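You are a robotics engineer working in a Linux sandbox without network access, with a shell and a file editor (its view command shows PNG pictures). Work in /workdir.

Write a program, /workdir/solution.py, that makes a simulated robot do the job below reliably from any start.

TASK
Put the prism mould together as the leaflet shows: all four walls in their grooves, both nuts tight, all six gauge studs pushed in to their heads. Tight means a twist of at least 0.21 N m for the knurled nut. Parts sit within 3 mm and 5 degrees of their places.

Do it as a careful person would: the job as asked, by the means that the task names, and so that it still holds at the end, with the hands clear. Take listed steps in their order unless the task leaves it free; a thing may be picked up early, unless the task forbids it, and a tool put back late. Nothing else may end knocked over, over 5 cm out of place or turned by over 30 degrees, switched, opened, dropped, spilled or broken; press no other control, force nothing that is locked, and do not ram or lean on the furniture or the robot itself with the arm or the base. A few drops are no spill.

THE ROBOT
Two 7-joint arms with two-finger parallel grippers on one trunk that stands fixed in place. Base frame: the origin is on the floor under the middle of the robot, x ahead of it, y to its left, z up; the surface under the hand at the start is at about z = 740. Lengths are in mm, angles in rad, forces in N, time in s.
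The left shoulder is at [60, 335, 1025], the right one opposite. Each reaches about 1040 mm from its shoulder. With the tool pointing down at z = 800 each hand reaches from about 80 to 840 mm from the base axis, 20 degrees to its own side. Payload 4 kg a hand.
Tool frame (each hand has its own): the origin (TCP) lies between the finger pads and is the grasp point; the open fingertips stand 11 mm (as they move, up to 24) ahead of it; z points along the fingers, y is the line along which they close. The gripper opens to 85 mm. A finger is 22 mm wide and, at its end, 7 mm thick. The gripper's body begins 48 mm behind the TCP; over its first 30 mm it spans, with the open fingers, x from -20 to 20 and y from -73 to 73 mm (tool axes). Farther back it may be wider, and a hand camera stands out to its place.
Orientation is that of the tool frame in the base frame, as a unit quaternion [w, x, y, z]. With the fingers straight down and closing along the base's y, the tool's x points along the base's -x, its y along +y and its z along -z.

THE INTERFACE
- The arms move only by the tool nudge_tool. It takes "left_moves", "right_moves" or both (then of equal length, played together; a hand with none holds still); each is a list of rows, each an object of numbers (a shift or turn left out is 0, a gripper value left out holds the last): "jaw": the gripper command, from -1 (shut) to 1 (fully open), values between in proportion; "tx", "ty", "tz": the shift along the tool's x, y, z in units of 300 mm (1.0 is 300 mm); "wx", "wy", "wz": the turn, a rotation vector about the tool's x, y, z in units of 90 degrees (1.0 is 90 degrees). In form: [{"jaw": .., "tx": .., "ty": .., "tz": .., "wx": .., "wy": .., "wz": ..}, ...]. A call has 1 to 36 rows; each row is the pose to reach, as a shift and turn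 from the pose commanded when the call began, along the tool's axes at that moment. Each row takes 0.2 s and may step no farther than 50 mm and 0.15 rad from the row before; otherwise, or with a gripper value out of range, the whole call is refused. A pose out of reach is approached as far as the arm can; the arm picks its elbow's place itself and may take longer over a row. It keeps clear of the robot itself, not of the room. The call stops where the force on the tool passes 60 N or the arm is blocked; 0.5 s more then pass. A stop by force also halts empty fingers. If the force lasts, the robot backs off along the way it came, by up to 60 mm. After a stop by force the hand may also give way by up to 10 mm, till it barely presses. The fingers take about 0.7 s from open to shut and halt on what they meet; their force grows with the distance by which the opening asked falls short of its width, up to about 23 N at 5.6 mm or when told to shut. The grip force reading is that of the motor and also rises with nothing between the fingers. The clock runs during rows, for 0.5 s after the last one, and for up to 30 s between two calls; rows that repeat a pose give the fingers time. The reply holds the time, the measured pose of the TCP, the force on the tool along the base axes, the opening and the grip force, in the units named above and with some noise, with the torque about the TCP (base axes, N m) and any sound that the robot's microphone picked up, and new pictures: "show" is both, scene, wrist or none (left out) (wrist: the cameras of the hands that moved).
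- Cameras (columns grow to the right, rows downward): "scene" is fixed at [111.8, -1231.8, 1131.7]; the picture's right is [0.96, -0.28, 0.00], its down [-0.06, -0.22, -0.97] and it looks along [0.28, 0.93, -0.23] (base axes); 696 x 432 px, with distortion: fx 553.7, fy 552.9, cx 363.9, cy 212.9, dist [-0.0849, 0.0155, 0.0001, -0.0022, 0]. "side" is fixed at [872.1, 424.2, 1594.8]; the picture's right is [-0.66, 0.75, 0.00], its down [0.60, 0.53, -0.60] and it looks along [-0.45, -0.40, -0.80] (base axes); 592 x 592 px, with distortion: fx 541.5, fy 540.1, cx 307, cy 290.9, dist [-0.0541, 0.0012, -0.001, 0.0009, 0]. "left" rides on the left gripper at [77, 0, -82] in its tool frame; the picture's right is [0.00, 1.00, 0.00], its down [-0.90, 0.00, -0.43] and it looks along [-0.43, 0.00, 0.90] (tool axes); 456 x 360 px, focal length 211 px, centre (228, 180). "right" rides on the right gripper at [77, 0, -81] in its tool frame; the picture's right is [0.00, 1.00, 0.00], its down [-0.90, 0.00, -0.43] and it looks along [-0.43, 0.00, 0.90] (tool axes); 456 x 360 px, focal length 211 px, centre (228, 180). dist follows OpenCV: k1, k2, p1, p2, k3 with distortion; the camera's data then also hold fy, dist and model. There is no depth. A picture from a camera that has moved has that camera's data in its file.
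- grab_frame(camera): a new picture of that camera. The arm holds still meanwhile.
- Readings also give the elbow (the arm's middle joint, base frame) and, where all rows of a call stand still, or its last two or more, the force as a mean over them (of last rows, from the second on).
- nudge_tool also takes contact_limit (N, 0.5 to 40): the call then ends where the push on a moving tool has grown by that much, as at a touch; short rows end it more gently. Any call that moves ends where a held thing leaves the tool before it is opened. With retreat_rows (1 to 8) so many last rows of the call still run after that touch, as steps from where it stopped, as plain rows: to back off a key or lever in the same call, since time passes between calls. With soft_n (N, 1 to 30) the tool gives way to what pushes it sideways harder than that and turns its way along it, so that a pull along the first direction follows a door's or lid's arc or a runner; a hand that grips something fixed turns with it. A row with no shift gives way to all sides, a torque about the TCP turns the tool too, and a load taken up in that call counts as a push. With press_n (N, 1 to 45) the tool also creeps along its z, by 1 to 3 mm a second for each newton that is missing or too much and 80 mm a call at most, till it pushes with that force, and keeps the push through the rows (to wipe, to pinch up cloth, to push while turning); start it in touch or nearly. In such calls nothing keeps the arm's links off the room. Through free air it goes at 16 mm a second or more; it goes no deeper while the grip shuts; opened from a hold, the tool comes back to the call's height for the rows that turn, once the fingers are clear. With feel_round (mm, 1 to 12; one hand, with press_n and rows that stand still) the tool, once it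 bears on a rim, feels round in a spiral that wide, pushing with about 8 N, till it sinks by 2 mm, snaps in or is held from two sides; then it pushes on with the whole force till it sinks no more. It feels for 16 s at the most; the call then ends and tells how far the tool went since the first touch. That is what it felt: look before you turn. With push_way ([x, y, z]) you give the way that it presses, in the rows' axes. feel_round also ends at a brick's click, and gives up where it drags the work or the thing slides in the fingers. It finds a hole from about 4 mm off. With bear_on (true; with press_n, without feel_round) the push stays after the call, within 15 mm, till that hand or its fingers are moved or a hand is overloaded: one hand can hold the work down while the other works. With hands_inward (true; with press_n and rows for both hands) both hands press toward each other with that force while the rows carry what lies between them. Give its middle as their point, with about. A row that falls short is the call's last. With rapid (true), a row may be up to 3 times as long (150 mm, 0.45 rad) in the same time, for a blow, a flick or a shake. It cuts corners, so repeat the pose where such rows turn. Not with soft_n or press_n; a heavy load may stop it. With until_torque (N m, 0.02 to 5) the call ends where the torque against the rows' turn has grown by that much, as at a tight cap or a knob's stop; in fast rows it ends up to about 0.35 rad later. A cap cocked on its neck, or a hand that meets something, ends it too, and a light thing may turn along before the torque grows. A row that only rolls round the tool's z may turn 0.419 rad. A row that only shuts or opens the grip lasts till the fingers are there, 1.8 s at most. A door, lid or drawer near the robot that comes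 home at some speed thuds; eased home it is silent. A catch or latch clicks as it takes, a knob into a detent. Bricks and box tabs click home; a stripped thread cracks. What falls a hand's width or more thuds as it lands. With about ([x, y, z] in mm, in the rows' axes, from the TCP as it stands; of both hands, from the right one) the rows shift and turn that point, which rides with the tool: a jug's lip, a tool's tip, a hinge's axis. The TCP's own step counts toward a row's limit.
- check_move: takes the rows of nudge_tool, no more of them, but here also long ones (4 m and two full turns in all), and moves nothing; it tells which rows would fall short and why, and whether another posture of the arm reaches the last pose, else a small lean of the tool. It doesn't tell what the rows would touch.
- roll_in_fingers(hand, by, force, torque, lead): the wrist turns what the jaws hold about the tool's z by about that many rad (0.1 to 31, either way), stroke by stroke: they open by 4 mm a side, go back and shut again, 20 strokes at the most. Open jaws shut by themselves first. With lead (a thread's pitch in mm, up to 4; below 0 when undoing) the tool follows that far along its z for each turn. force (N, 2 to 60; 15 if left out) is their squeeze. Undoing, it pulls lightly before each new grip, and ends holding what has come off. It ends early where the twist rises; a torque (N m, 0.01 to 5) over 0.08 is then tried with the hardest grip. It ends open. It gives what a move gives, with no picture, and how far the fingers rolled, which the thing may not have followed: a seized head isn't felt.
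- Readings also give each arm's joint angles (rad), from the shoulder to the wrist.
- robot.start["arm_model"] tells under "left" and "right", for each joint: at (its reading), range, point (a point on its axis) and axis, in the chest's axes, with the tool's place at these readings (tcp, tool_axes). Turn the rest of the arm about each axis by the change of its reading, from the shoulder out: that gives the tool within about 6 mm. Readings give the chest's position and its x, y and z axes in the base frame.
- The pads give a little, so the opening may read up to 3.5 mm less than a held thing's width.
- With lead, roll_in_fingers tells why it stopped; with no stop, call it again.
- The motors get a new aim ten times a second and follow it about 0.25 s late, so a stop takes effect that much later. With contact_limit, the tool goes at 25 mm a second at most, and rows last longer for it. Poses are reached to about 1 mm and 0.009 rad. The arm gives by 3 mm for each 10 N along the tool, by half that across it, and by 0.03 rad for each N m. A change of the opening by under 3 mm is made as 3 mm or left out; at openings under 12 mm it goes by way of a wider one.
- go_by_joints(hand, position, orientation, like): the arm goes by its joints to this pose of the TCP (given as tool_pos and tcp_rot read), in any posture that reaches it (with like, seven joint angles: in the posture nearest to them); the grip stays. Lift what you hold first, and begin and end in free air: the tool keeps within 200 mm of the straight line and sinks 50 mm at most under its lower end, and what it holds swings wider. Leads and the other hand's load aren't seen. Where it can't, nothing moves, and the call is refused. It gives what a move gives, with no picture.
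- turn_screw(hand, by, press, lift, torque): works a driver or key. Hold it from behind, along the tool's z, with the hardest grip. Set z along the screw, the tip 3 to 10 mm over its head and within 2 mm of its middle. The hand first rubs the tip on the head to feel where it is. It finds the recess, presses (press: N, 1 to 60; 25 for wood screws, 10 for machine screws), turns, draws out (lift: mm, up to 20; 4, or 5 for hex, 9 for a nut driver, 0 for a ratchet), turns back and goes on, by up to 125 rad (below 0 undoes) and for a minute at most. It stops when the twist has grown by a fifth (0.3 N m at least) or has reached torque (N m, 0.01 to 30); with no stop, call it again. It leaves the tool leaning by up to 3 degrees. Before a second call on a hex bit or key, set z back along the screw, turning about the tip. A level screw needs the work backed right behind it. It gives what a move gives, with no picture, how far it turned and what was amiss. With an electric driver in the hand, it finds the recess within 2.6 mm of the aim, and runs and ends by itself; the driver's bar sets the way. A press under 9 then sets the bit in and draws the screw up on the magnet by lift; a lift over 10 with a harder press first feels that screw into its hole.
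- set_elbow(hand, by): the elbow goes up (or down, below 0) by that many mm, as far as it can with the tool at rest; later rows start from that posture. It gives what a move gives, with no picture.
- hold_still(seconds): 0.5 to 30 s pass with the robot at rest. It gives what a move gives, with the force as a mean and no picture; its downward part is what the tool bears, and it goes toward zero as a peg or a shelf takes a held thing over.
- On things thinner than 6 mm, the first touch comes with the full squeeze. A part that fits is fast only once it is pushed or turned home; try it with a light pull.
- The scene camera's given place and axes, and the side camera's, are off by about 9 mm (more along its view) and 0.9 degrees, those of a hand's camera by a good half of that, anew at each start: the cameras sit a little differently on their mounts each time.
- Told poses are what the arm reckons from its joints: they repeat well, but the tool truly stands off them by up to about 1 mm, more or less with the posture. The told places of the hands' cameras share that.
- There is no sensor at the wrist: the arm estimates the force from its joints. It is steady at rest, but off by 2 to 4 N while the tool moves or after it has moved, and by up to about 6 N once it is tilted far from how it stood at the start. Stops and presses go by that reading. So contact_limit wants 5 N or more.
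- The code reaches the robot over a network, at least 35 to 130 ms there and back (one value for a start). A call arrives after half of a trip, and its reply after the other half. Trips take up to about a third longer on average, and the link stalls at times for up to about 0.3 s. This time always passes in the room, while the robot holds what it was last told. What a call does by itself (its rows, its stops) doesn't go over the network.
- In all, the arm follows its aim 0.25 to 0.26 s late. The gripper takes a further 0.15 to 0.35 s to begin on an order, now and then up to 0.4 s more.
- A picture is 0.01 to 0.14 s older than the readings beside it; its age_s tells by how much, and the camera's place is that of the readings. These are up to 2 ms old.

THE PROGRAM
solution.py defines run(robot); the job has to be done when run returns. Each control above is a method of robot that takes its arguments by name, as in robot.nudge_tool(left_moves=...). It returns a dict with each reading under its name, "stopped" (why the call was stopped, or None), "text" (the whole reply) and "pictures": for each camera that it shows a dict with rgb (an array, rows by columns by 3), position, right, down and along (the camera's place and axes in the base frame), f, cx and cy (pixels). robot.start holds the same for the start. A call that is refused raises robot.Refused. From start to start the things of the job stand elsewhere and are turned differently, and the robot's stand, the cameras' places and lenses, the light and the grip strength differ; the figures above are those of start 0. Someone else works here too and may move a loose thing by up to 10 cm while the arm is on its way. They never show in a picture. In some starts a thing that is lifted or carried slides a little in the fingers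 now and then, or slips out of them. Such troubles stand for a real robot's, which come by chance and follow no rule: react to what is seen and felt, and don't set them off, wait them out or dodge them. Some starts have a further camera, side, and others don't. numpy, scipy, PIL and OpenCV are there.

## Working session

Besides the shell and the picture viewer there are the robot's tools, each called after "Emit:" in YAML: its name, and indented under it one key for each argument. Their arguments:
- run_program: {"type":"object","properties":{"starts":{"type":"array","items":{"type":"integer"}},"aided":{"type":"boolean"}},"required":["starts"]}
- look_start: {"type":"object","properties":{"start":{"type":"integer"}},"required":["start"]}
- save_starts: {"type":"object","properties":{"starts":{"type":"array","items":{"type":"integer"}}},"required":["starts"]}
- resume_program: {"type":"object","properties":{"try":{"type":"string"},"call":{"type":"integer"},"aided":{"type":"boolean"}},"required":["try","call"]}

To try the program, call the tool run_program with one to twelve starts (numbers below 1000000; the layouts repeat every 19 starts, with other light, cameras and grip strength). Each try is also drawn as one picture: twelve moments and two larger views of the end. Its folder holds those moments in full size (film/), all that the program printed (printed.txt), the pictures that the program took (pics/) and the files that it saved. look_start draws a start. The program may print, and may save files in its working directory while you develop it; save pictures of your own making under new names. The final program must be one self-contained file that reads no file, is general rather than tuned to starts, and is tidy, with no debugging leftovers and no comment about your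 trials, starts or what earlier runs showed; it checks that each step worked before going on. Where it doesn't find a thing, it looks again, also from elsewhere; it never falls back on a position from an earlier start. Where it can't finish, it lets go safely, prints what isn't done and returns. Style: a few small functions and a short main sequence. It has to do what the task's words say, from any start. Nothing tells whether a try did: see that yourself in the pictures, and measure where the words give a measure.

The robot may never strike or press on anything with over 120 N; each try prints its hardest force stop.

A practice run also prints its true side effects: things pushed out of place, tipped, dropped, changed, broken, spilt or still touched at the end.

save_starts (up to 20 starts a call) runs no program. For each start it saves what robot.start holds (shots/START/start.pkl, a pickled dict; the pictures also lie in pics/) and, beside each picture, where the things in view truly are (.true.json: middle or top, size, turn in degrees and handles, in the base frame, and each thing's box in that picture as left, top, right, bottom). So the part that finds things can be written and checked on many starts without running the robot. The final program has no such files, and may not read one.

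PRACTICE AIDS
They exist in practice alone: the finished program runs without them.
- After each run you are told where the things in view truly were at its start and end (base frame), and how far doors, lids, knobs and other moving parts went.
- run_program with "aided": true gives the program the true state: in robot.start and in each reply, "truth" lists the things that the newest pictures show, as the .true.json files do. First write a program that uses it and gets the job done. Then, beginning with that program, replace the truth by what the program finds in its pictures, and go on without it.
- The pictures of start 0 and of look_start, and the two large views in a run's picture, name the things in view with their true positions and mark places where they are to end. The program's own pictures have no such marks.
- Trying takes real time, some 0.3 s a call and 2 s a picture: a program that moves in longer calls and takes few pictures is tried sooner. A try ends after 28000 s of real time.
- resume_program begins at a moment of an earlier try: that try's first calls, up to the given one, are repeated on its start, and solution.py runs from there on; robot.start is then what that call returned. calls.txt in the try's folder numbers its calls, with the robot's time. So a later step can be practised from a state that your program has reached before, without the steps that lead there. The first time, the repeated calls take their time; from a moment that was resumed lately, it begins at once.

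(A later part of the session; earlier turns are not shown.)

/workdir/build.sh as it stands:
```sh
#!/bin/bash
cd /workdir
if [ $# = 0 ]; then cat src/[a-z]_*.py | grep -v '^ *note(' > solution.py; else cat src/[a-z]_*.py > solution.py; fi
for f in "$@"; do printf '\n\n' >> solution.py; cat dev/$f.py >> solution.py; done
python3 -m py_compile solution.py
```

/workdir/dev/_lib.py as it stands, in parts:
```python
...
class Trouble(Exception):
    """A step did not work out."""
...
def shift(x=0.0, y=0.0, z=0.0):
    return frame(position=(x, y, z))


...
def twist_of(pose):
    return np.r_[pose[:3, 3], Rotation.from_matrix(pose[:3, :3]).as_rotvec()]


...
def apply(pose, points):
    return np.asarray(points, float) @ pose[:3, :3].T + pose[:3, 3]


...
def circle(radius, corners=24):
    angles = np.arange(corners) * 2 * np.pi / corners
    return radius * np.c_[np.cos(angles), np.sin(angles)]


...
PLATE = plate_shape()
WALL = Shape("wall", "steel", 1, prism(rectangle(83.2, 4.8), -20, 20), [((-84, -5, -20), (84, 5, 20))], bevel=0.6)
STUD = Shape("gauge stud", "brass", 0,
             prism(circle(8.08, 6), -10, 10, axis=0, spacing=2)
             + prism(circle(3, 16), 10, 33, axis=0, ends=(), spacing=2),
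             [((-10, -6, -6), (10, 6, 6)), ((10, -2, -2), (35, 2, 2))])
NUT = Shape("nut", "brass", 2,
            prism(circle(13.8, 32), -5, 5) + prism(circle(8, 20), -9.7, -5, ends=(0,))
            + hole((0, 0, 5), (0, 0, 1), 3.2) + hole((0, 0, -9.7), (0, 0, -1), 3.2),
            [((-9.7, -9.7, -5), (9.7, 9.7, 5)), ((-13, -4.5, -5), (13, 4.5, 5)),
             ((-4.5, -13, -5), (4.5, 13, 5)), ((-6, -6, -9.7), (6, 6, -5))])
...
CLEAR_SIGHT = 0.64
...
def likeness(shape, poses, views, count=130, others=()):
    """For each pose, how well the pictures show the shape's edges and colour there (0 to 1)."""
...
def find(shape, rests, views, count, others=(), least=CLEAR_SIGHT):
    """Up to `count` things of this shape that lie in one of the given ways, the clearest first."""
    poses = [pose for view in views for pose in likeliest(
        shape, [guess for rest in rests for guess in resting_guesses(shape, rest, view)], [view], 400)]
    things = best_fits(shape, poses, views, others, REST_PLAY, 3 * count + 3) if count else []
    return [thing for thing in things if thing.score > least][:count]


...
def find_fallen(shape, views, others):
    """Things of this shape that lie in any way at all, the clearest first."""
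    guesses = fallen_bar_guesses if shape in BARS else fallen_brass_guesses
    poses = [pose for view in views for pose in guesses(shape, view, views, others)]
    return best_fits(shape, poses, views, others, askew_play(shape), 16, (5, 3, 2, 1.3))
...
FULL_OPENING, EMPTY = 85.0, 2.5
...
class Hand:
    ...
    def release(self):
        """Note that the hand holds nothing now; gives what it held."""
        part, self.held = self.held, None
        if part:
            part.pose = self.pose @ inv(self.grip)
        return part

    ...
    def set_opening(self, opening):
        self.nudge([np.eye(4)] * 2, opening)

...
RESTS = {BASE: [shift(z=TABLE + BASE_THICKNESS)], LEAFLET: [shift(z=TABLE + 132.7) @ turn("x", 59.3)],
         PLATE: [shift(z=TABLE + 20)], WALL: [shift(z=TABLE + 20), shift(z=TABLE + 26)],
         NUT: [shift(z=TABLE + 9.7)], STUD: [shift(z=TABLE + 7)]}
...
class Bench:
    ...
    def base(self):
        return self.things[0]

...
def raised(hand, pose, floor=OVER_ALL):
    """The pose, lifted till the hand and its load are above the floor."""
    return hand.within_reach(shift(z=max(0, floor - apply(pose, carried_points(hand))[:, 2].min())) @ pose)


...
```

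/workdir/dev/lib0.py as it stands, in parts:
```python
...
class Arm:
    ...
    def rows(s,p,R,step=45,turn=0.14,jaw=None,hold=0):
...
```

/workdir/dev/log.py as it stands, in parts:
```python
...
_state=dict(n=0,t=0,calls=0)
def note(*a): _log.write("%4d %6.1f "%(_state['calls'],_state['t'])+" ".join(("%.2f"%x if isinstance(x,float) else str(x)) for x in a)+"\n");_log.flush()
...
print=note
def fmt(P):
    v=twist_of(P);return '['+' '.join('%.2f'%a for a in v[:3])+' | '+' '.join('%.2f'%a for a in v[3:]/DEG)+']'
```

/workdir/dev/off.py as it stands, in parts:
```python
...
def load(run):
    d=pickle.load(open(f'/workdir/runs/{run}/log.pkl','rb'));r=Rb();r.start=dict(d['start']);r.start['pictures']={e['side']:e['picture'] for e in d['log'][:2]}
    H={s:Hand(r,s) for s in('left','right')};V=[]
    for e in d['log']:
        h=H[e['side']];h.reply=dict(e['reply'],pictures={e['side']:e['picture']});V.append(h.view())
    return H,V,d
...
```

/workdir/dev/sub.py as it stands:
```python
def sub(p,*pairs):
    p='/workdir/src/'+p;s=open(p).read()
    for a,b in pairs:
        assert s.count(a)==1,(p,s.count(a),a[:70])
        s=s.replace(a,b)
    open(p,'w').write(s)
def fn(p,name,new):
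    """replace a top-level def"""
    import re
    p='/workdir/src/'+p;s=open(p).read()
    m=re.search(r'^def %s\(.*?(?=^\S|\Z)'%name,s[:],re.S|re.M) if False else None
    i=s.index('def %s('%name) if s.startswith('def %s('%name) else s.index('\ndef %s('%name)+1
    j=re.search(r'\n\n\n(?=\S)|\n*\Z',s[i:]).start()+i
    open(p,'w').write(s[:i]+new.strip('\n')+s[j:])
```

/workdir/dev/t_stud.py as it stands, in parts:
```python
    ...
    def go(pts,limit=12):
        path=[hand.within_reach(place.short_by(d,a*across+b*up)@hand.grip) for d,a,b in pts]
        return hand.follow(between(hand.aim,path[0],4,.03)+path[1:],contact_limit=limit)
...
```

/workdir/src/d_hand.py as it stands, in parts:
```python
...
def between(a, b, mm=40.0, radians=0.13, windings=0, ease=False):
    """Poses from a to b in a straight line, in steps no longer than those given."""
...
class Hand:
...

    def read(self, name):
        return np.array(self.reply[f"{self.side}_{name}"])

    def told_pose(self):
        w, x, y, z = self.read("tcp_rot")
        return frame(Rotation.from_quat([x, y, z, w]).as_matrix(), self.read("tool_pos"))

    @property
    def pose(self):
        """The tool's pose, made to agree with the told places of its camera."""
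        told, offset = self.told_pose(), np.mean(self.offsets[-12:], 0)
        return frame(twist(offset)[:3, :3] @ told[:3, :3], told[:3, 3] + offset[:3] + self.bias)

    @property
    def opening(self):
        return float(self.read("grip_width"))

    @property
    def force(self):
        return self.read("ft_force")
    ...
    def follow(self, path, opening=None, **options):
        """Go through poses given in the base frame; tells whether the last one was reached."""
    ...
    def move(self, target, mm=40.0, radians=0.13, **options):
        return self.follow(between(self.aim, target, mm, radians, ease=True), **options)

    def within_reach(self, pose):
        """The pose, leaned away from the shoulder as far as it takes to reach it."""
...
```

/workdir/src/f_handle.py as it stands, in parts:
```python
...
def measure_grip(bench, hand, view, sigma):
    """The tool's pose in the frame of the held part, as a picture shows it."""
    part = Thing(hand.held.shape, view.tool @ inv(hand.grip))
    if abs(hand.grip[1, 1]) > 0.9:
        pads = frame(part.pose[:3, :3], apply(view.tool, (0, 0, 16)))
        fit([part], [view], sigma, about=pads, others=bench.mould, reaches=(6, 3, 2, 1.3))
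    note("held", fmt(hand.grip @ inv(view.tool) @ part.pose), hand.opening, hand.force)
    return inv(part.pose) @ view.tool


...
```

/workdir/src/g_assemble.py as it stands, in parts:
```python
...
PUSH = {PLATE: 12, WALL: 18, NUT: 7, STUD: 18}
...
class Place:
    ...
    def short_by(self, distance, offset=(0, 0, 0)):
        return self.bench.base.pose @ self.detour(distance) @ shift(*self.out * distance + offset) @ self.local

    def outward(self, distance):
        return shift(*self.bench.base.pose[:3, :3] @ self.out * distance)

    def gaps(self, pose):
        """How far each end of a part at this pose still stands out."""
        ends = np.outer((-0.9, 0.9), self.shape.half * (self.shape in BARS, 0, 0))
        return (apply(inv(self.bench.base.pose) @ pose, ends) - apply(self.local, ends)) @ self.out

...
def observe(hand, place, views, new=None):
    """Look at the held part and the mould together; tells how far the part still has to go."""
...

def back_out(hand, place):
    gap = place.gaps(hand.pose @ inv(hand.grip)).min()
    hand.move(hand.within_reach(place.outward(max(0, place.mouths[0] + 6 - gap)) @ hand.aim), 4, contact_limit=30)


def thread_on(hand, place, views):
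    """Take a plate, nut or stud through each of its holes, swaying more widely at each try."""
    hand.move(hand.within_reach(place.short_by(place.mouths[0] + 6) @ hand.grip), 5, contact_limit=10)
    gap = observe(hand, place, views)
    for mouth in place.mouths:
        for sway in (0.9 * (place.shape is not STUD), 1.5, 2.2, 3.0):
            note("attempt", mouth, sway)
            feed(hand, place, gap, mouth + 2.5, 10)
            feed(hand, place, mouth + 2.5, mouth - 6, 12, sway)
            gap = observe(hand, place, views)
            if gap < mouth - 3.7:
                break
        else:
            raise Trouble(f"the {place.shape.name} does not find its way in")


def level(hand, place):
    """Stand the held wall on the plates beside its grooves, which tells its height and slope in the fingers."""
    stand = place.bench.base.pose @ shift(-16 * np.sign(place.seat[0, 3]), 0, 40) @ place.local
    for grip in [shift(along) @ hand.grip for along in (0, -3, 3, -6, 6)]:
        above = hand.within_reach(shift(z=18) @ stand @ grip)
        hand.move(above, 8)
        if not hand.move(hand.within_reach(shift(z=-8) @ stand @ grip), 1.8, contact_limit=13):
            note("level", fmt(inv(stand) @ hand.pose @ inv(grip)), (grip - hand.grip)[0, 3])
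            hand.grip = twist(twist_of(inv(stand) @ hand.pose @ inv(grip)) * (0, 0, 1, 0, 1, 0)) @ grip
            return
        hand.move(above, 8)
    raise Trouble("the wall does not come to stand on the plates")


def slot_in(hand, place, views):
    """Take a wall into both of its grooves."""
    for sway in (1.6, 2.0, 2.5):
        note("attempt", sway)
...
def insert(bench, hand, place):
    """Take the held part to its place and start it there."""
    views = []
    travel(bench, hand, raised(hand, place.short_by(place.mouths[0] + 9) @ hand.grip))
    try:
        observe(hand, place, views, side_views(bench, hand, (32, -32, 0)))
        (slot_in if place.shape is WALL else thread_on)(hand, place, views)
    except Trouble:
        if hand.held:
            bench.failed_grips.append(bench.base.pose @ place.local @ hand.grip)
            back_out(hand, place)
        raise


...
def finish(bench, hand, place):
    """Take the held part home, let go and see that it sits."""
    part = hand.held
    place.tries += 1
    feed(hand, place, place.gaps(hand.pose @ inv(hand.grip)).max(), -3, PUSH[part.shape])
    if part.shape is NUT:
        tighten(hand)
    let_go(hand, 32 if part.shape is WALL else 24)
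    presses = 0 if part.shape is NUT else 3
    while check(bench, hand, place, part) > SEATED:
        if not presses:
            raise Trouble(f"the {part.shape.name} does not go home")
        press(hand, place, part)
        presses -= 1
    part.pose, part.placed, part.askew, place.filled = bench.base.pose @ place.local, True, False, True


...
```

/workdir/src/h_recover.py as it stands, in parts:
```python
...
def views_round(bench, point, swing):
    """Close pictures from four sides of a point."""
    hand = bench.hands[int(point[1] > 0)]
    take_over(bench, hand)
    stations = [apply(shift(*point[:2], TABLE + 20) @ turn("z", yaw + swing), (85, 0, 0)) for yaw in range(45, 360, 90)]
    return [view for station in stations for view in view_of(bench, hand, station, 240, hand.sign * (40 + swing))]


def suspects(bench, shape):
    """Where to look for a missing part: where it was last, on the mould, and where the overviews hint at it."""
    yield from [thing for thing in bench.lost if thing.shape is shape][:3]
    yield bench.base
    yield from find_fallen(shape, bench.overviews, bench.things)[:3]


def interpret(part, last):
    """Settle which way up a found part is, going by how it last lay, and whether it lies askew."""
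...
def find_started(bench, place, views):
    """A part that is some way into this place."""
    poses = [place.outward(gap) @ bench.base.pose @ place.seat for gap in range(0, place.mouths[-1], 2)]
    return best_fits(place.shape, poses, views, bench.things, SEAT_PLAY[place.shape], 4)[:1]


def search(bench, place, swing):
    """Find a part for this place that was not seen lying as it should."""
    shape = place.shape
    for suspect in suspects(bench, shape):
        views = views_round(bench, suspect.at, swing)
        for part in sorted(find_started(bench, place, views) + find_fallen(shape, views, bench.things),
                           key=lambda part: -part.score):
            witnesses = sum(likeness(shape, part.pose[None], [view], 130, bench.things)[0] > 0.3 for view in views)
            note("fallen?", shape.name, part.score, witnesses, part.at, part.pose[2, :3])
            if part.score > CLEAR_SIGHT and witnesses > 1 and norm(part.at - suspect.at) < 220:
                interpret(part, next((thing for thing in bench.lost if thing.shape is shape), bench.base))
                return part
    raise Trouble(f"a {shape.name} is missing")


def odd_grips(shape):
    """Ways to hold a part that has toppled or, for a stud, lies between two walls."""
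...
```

```bash
cd /workdir; grep -E "TRIAL|GOTIN|Error|Trace|feel_round" runs/016_start2/dbg.txt | cut -c13-230
```

```text
GOTIN (0, 0)
TRIAL 1.00 0 [-27.99   1.02   0.33] [-19.33   0.46   0.25] straight [-19.33   0.46   0.25] 16.00
TRIAL 1.00 45 [-27.91   0.91   0.63] [-18.96   0.15   0.35] straight [-18.96   0.15   0.35] 16.00
TRIAL 1.00 90 [-27.77  -0.22   1.23] [-18.76  -0.18   1.16] straight [-18.76  -0.18   1.16] 16.00
TRIAL 1.00 135 [-28.    -0.8    1.53] [-18.44  -0.38   0.65] straight [-18.44  -0.38   0.65] 16.00
TRIAL 1.00 180 [-26.76  -1.63  -0.46] [-19.28  -0.86   0.86] straight [-19.28  -0.86   0.86] 16.00
TRIAL 1.00 225 [-27.94  -0.71  -1.27] [-18.85  -0.72  -0.14] straight [-18.85  -0.72  -0.14] 16.00
TRIAL 1.00 270 [-27.72   0.07  -1.17] [-18.66  -0.18  -1.04] straight [-18.66  -0.18  -1.04] 15.70
TRIAL 1.00 315 [-27.87   0.5   -0.87] [-19.04  -0.02  -0.24] straight [-19.04  -0.02  -0.24] 15.70
TRIAL 1.60 0 [-28.05   1.37  -0.47] [-19.7    0.35  -0.15] straight [-19.7    0.35  -0.15] 14.00
TRIAL 1.60 45 [-27.53   1.09   1.53] [-18.8    0.6    0.35] straight [-18.8    0.6    0.35] 14.00
TRIAL 1.60 90 [-27.08  -0.01   2.33] [-22.29  -0.56   1.91] A ok [-15.79   0.36   1.32] 14.00
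TRIAL 1.60 135 [-27.83  -1.12   0.74] [-24.08  -1.91   2.7 ] B FAIL [-22.24  -1.27   5.83] 14.00
GOTIN (0, 0)
TRIAL 1.60 180 [-27.39  -1.76   0.04] [-18.73  -0.89   0.15] straight [-18.73  -0.89   0.15] 14.00
TRIAL 1.60 225 [-27.77  -1.6   -0.56] [-19.38  -0.89  -0.44] straight [-19.38  -0.89  -0.44] 14.00
TRIAL 1.60 270 [-27.35  -0.13  -1.86] [-19.07  -0.13  -0.64] straight [-19.07  -0.13  -0.64] 14.00
TRIAL 1.60 315 [-27.42   1.48  -1.26] [-19.04   0.02  -0.74] straight [-19.04   0.02  -0.74] 14.00
  > nudge_tool {'press_n': 6, 'feel_round': 3, 'push_way': [0.887382626216906, 0.002314601236837312, -0.4610278921166291]} [805.5 140.7 794.6] F [1.3 2.3 0.9] M [-0.2   0.02 -0.2 ] 14.00 the left tool went since the fi
TRIAL 2.20 0 [-28.21   1.93   0.13] [-22.93   1.15   0.99] C ok [ 1.94 -1.39  0.68] 14.00
TRIAL 2.20 45 [-28.07   1.46   1.24] [-22.83   0.89   2.42] D ok [-19.2    0.72   2.08] 14.00
TRIAL 2.20 90 [-27.8   -0.21   2.13] [-22.76  -0.74   3.11] A FAIL [-22.46  -0.66   4.22] 14.00
GOTIN (0, -1.5)
TRIAL 2.20 135 [-28.09  -1.87   1.33] [-22.66  -2.25   2.9 ] B FAIL [-22.16  -2.16   4.92] 14.00
GOTIN (0, 0)
  > nudge_tool {'press_n': 6, 'feel_round': 3, 'push_way': [0.8834926549918889, 0.002781295643612607, -0.46843675450366484]} [804.3 140.8 797.3] F [ 0.2  1.8 -1. ] M [-0.22 -0.13 -0.07] 14.00 the left tool went since t
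TRIAL 2.20 180 [-28.18  -2.05   0.23] [-21.06  -1.18   0.52] C ok [ 3.01 -0.89  2.65] 14.00
TRIAL 2.20 225 [-27.27  -1.47  -1.67] [-21.88  -1.66  -1.38] D ok [-17.89  -0.45  -2.33] 14.00
TRIAL 2.20 270 [-27.42   0.18  -1.87] [-18.88   0.24  -0.94] straight [-18.88   0.24  -0.94] 14.00
TRIAL 2.20 315 [-26.88   1.78  -1.87] [-19.14   0.54  -0.94] straight [-19.14   0.54  -0.94] 14.00
TRIAL 1.00 0 [-27.25   0.65  -0.67] [-19.14   0.54  -0.44] straight [-19.14   0.54  -0.44] 14.00
TRIAL 1.00 45 [-27.37  -0.17   0.83] [-20.43   0.33   0.24] straight [-20.43   0.33   0.24] 14.00
TRIAL 1.00 90 [-26.88   0.49   0.93] [-18.23  -0.28   0.05] straight [-18.23  -0.28   0.05] 14.00
TRIAL 1.00 135 [-27.79  -0.57   0.14] [-18.8   -0.58   0.26] straight [-18.8   -0.58   0.26] 14.00
TRIAL 1.00 180 [-28.08  -1.17  -0.26] [-20.43  -1.04   0.84] straight [-20.43  -1.04   0.84] 14.00
TRIAL 1.00 225 [-27.48  -0.51  -0.56] [-18.68  -0.76  -0.63] straight [-18.68  -0.76  -0.63] 14.00
TRIAL 1.00 270 [-27.56  -0.14  -0.26] [-19.33  -0.17  -1.14] straight [-19.33  -0.17  -1.14] 14.00
TRIAL 1.00 315 [-27.74   0.78  -1.17] [-18.38   0.09  -1.15] straight [-18.38   0.09  -1.15] 14.00
TRIAL 1.60 0 [-27.28   1.94   0.13] [-18.44   0.04  -1.24] straight [-18.44   0.04  -1.24] 14.00
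TRIAL 1.60 45 [-27.52   1.67   1.53] [-21.83   0.36   1.12] A ok [-20.63   0.61   0.43] 14.00
TRIAL 1.60 90 [-27.53   0.42   1.03] [-21.71  -0.37   3.21] B FAIL [-21.58  -0.78   3.43] 14.00
GOTIN (0, 0)
  > nudge_tool {'press_n': 6, 'feel_round': 3, 'push_way': [0.8837567473348675, -0.0017110439393876044, -0.4679434622566424]} [803.7 140.7 796.7] F [ 6.8 -1.6  4.5] M [-0.12 -0.12 -0.2 ] 14.00 the left tool went since 
TRIAL 1.60 135 [-27.07  -1.58   0.94] [-21.65  -1.26   1.72] C ok [ 3.9  -0.21  1.91] 14.00
TRIAL 1.60 180 [-27.62  -1.56   0.19] [-19.96  -0.46   0.1 ] straight [-19.96  -0.46   0.1 ] 14.00
TRIAL 1.60 225 [-27.75  -0.48  -0.76] [-19.86  -0.52  -0.76] straight [-19.86  -0.52  -0.76] 14.00
TRIAL 1.60 270 [-27.79  -0.07  -1.86] [-18.78   0.32  -1.35] straight [-18.78   0.32  -1.35] 14.00
TRIAL 1.60 315 [-26.85   1.04  -1.48] [-19.64   0.53  -0.47] straight [-19.64   0.53  -0.47] 14.00
TRIAL 2.20 0 [-27.91   2.04  -0.2 ] [-20.13   1.2    0.01] straight [-20.13   1.2    0.01] 14.00
TRIAL 2.20 45 [-27.36   1.72   1.51] [-21.31   2.02   1.44] D FAIL [-21.37   1.98   2.53] 14.00
GOTIN (0, 0)
TRIAL 2.20 90 [-28.17   0.01   2.13] [-21.49   0.08   2.73] A ok [-17.86   0.45   1.36] 14.00
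TRIAL 2.20 135 [-27.72  -1.86   1.33] [-21.71  -2.     2.43] B ok [-16.89   0.65   1.47] 14.00
  > nudge_tool {'press_n': 6, 'feel_round': 3, 'push_way': [0.8853278539020393, -0.008440126177870284, -0.4648906918570348]} [804.8 139.6 795.4] F [1.5 1.  0.2] M [-0.02 -0.04 -0.09] 14.00 the left tool went since the 
TRIAL 2.20 180 [-28.01  -2.14   0.33] [-21.31  -2.16   0.32] C ok [2.31 0.27 1.08] 14.00
TRIAL 2.20 225 [-28.05  -1.89  -0.96] [-21.27  -1.75  -1.38] D ok [-17.66  -0.4   -0.64] 14.00
TRIAL 2.20 270 [-27.88  -0.34  -1.97] [-21.42   0.12  -3.17] A ok [-17.85   0.26  -0.93] 14.00
TRIAL 2.20 315 [-27.83   1.88  -1.07] [-19.11   1.39  -1.53] straight [-19.11   1.39  -1.53] 14.00
TRIAL 1.00 0 [-28.12   0.61  -0.47] [-19.05   1.11  -0.55] straight [-19.05   1.11  -0.55] 14.00
TRIAL 1.00 45 [-27.79   0.77   0.83] [-21.72   0.39   1.53] B ok [-17.48   1.15   1.26] 14.00
TRIAL 1.00 90 [-27.65  -0.26   1.33] [-19.28   0.72   1.25] straight [-19.28   0.72   1.25] 14.00
TRIAL 1.00 135 [-27.02  -0.69   0.73] [-19.42   0.14   0.95] straight [-19.42   0.14   0.95] 14.00
  > nudge_tool {'press_n': 6, 'feel_round': 3, 'push_way': [0.8842865335382969, -0.011867736894179753, -0.46679383396081153]} [827.8 154.  788.6] F [ 4.8  1.3 -1.2] M [ 0.1  -0.08  0.18] 14.00 the left tool went since 
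TRIAL 1.00 180 [-27.52  -0.68  -0.27] [-22.22  -1.89   0.22] C FAIL [-21.68  -9.89  -5.73] 14.00
GOTIN (0, 3)
TRIAL 1.00 225 [-27.5   -1.44  -0.47] [-18.52  -0.05  -0.64] straight [-18.52  -0.05  -0.64] 14.00
TRIAL 1.00 270 [-27.4   -0.04  -0.77] [-18.72  -0.1   -0.85] straight [-18.72  -0.1   -0.85] 14.00
TRIAL 1.00 315 [-27.91   0.66   0.03] [-19.26   0.33  -0.85] straight [-19.26   0.33  -0.85] 14.00
TRIAL 1.60 0 [-27.67   0.96   0.53] [-20.46   0.78  -0.06] straight [-20.46   0.78  -0.06] 14.00
TRIAL 1.60 45 [-26.91   1.36   2.33] [-18.98   0.87  -0.15] straight [-18.98   0.87  -0.15] 14.00
TRIAL 1.60 90 [-26.96   0.25   1.73] [-21.74  -0.46   1.92] D ok [-18.34  -0.23   1.16] 14.00
TRIAL 1.60 135 [-27.35  -0.7    0.83] [-21.19  -0.89   1.02] A ok [-18.28  -0.19   0.65] 14.00
TRIAL 1.60 180 [-27.68  -1.82   0.03] [-21.65  -1.5    0.62] B FAIL [-21.53  -2.81   1.02] 14.00
GOTIN (0, 0)
  > nudge_tool {'press_n': 6, 'feel_round': 3, 'push_way': [0.8846108606867104, 0.0007389257024539991, -0.46632936766187555]} [803.7 139.2 797. ] F [5.8 5.9 2.2] M [ 0.08 -0.02 -0.29] 14.00 the left tool went since the
TRIAL 1.60 225 [-27.64  -0.67  -0.76] [-21.89  -2.51  -0.67] C ok [3.81 0.61 2.2 ] 14.00
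TRIAL 1.60 270 [-27.75  -0.39  -1.78] [-18.17   0.27  -0.95] straight [-18.17   0.27  -0.95] 14.00
TRIAL 1.60 315 [-27.96   1.09  -0.98] [-18.96   1.07  -1.26] straight [-18.96   1.07  -1.26] 14.00
TRIAL 2.20 0 [-27.49   1.75  -0.09] [-19.6    1.12  -0.17] straight [-19.6    1.12  -0.17] 14.00
TRIAL 2.20 45 [-27.43   1.27   2.02] [-20.97   1.37   1.92] D FAIL [-21.02   1.85   2.73] 14.00
GOTIN (0, 0)
TRIAL 2.20 90 [-27.1    0.03   1.83] [-20.49   0.23   2.24] straight [-20.49   0.23   2.24] 14.00
TRIAL 2.20 135 [-27.09  -0.68   0.83] [-20.67  -1.66   1.64] straight [-20.67  -1.66   1.64] 14.00
TRIAL 2.20 180 [-27.2   -2.08   0.23] [-20.78  -2.46   0.64] straight [-20.78  -2.46   0.64] 14.00
TRIAL 2.20 225 [-27.09  -1.39  -1.87] [-18.54  -0.51  -0.74] straight [-18.54  -0.51  -0.74] 14.00
TRIAL 2.20 270 [-27.64   0.41  -2.07] [-20.83  -0.12  -2.46] A ok [-18.2   -0.35  -0.83] 14.00
TRIAL 2.20 315 [-27.72   2.17  -1.18] [-20.99   1.85  -0.67] B ok [-17.7    1.16  -1.14] 14.00
```

```bash
cd /workdir; head -1 runs/015_start2/dbg.txt; head -1 runs/015_start14/dbg.txt; ls runs/015_start2 | head -20; python3 - <<'E'
import pickle
s=pickle.load(open('runs/015_start2/start.pkl','rb'));print(s.keys())
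E
cat view/truth.txt | head -5 | cut -c1-400; cat dev/truth.py
```

```text
   0    0.0 cwd /workdir/runs/015_start2
   0    0.0 cwd /workdir/runs/015_start14
calls.txt
dbg.txt
film
film.png
pics
printed.txt
solution.py
start.pkl
views.pkl
dict_keys(['stopped', 'text', 'time', 'left_tool_pos', 'left_tcp_rot', 'left_ft_force', 'left_moment', 'left_grip_width', 'left_gripper_force', 'left_joint angles', 'left_elbow', 'right_tool_pos', 'right_tcp_rot', 'right_ft_force', 'right_moment', 'right_grip_width', 'right_gripper_force', 'right_joint angles', 'right_elbow', 'chest position', 'chest axes', 'arm_model'])
START 0 [436.4, 145.4, 1062.1] [482.0, -250.1, 1025.4] [-0.1, 0.0, 1024.9] {'scene': ((432, 696), 553.7), 'right': ((360, 456), 211.2), 'left': ((360, 456), 211.2), 'side': ((592, 592), 541.5)}
   end plate [16, 204, 40] [(470, 179, 760, -90), (552, -210, 760, 87)]
   gauge stud [14, 16, 45] [(365, -246, 747, -53), (380, -312, 747, -55), (449, -301, 747, -105), (483, -385, 747, -87), (529, -279, 747, -72), (648, -294, 747, -68)]
   knurled nut [28, 28, 15] [(396, -456, 747, -120), (612, -398, 747, -148)]
   mould base [210, 220, 69] [(492, -17, 774, -88)]
import json,pickle,numpy as np
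def truth(s):
    T={}
    for c in ['scene','side','left','right']:
        try: L=json.load(open(f'/workdir/shots/{s}/pics/000_{c}.true.json'))['things']
        except FileNotFoundError: continue
        for t in L: T[(t['name'],tuple(t['centre']))]=t
    return list(T.values())
```

```bash
cd /workdir/dev; cp -r ../src /tmp/src_v5; python3 - <<'E'
from sub import *
fn('g_assemble.py','feed','''
def held_gaps(hand, place):
    return place.gaps(hand.pose @ inv(hand.grip))


def feed(hand, place, start, end, limit, sway=0.0):
    """Bring the part along its way. With a sway it circles a little to find its hole; a wall only goes to and fro."""
    count = 2 + int(abs(end - start) * (3.3 if sway else 0.5))
    path = []
    for k, distance in enumerate(np.linspace(start, end, count)):
        radius = sway * (0.35 + 0.65 * abs(np.sin(0.37 * k))) * (2 < k < count - 1)
        offset = radius * np.array([np.cos(k), np.sin(k) * (place.shape is not WALL), 0])
        path.append(hand.within_reach(place.short_by(distance, offset) @ hand.grip))
    return hand.follow(between(hand.aim, path[0], 4, 0.03) + path[1:], contact_limit=limit)
''')
fn('g_assemble.py','back_out','''
def back_out(hand, place):
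    distance = max(0, place.mouths[0] + 6 - held_gaps(hand, place).min())
    hand.move(hand.within_reach(place.outward(distance) @ hand.aim), 4, contact_limit=30)


def line_up(hand, place, views):
    """Hold the part just before its first hole; tells how far it has to go."""
    hand.move(hand.within_reach(place.short_by(place.mouths[0] + 6) @ hand.grip), 5, contact_limit=10)
    return observe(hand, place, views)
''')
fn('g_assemble.py','thread_on','''
def thread_on(hand, place, views):
    """Take a plate or a nut onto each of its pins, swaying more widely at each try."""
    gap = line_up(hand, place, views)
    for mouth in place.mouths:
        for sway in (0.9, 1.5, 2.2, 3.0):
            note("attempt", mouth, sway)
            feed(hand, place, gap, mouth + 2.5, 10)
            feed(hand, place, mouth + 2.5, mouth - 6, 12, sway)
            gap = observe(hand, place, views)
            if gap < mouth - 3.7:
                break
        else:
            raise Trouble(f"the {place.shape.name} does not find its way in")


def poke_in(hand, place, views):
    """Take a stud into its hole, aiming round about where that seems to be till it slides in."""
    line_up(hand, place, views)
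    grip = hand.grip
    for down, aside in np.vstack([(0, 0), circle(1.5, 6), circle(2.8, 8)]) + (0.4, 0):
        note("attempt 25", down, aside)
        back_out(hand, place)
        hand.grip = shift(0, aside, -down) @ grip
        feed(hand, place, 30, 28, 10)
        feed(hand, place, 28, 19, 12)
        note("   off", fmt(inv(place.bench.base.pose @ place.local) @ hand.pose @ inv(hand.grip)))
        if held_gaps(hand, place).max() < 21.3:
            feed(hand, place, 19, 12, 12)
            if held_gaps(hand, place).max() < 15.5:
                return
    raise Trouble("the gauge stud does not find its way in")
''')
sub('g_assemble.py',
("        (slot_in if place.shape is WALL else thread_on)(hand, place, views)","        {WALL: slot_in, STUD: poke_in}.get(place.shape, thread_on)(hand, place, views)"),
("feed(hand, place, place.gaps(hand.pose @ inv(hand.grip)).max(), -3, PUSH[part.shape])","feed(hand, place, held_gaps(hand, place).max(), -3, PUSH[part.shape])"))
sub('d_hand.py',('''    @property
    def force(self):
        return self.read("ft_force")

''',''))
sub('f_handle.py',("hand.opening, hand.force)",'hand.opening, hand.read("ft_force"))'))
fn('h_recover.py','search','''
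def search(bench, place, swing):
    """Find a part for this place that the overviews did not show lying as it should."""
    shape = place.shape
    for suspect in suspects(bench, shape):
        views = views_round(bench, suspect.at, swing)
        resting = find(shape, RESTS[shape], views, 1, bench.things)
        for part in sorted(resting + find_started(bench, place, views) + find_fallen(shape, views, bench.things),
                           key=lambda part: -part.score - 0.03 * (part in resting)):
            witnesses = sum(likeness(shape, part.pose[None], [view], 130, bench.things)[0] > 0.3 for view in views)
            note("fallen?", shape.name, part.score, witnesses, part.at, part.pose[2, :3], part in resting)
            if part.score > CLEAR_SIGHT and witnesses > 1 and norm(part.at - suspect.at) < 220:
                interpret(part, next((thing for thing in bench.lost if thing.shape is shape), bench.base))
                return part
    raise Trouble(f"a {shape.name} is missing")
''')
E
cd ..; ./build.sh; python3 dev/lint.py
```

```text
unused local distance in <lambda>
unused globals ['__doc__', 'run']
stored never read set()
```

```bash
cd /workdir/dev; python3 - <<'E'
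from sub import *
fn('g_assemble.py','back_out','''
def back_out(hand, place, mouth):
    """Draw the held part back from a hole's mouth; the first stroke partly goes into relaxing the arm."""
    for _ in range(2):
        distance = max(0, mouth + 6 - held_gaps(hand, place).min())
        hand.move(hand.within_reach(place.outward(distance) @ hand.aim), 4, contact_limit=30)
        hand.aim = hand.pose
''')
sub('g_assemble.py',
("""            feed(hand, place, gap, mouth + 2.5, 10)
""","""            feed(hand, place, held_gaps(hand, place).max(), mouth + 2.5, 10)
"""),
("""            gap = observe(hand, place, views)
            if gap < mouth - 3.7:
                break
""","""            if observe(hand, place, views) < mouth - 3.7:
                break
            back_out(hand, place, mouth)
"""),
("    gap = line_up(hand, place, views)\n","    line_up(hand, place, views)\n"),
('''    """Hold the part just before its first hole; tells how far it has to go."""''','''    """Hold the part just before its first hole and look at it there."""'''),
("    return observe(hand, place, views)\n","    observe(hand, place, views)\n"),
("""        back_out(hand, place)
        hand.grip = shift(0, aside""","""        hand.grip = shift(0, aside"""),
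("""< 15.5:
                return
""","""< 15.5:
                return
        back_out(hand, place, 25)
"""),
("""            return
        back_out(hand, place)
""","""            return
        back_out(hand, place, 40)
"""),
("            back_out(hand, place)\n","            back_out(hand, place, place.mouths[0])\n"))
E
cat > t_drop.py <<'E'
# dev only: drops at random points of the carry, to try the recovery
import os
_start=int(os.getcwd().split('start')[-1])
_rng=np.random.default_rng(_start)
_travel=travel
_drop=dict(armed=False,n=0)
def travel(bench,hand,target,opening=None):
    if not(_drop['armed'] and hand.held): return _travel(bench,hand,target,opening)
    _drop['armed']=False;follow=hand.follow;calls=[0]
    def f(path,opening=None,**o):
        calls[0]+=1
        if calls[0]==1: return follow(path,opening,**o)
        P=np.array([p[:3,3] for p in path]);s=np.r_[0,np.cumsum(norm(np.diff(P,axis=0),axis=1))]
        k=int(np.searchsorted(s,s[-1]*(1-_rng.uniform()**1.5)));k=min(max(k,1),len(path)-1)
        if k>20: follow(path[:k-20],opening,**o);path=path[k-20:];k=20
        path=(list(path)+[path[-1]]*4)[:k+3];rows=[]
        for i,st in enumerate(inv(hand.aim)@np.array(path)):
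            v=twist_of(st)/np.repeat([300,np.pi/2],3);rows.append(dict(zip(("tx","ty","tz","wx","wy","wz"),v.tolist())))
            if i>=k-2: rows[-1]['jaw']=float(2*(hand.opening+8)/85-1)
        hand.reply=hand.robot.nudge_tool(**{hand.side+'_moves':rows});hand.aim=hand.pose;_drop['n']+=1
        print('DROP',_drop['n'],hand.held.shape.name,apply(inv(bench.base.pose),(hand.pose@inv(hand.grip))[:3,3]),hand.pose[:3,3])
        hand.set_opening(0)
        raise Trouble('injected drop did not empty the hand')
    hand.follow=f
    try: _travel(bench,hand,target,opening)
    finally: del hand.follow
_insert=insert
_odds={PLATE:.45,NUT:.6,WALL:.55,STUD:.35}
def insert(bench,hand,place):
    _drop['armed']=_start>=100 and _rng.uniform()<_odds[place.shape]
    _insert(bench,hand,place)
if _start>=100:
    def tighten(hand): hand.release()
    _check=check
    def check(bench,hand,place,part):
        if part.shape is NUT:
            place.local=shift(z=8)@place.local
            hand.move(raised(hand,hand.aim),15,opening=FULL_OPENING);return 0
        return _check(bench,hand,place,part)
_run=run
_look_round=look_round
class Enough(Exception): pass
def look_round(bench,swing):
    _state['rounds']=_state.get('rounds',0)+1
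    if _state['rounds']>_drop['n']+5 or _state['t']>2700: raise Enough()
    _look_round(bench,swing)
def run(robot):
    try: _run(robot)
    except Exception: print(traceback.format_exc())
E
cd ..; ./build.sh log t_drop; python3 -c "print([(s,s%19) for s in range(100,120)])"
```

```text
[(100, 5), (101, 6), (102, 7), (103, 8), (104, 9), (105, 10), (106, 11), (107, 12), (108, 13), (109, 14), (110, 15), (111, 16), (112, 17), (113, 18), (114, 0), (115, 1), (116, 2), (117, 3), (118, 4), (119, 5)]
```

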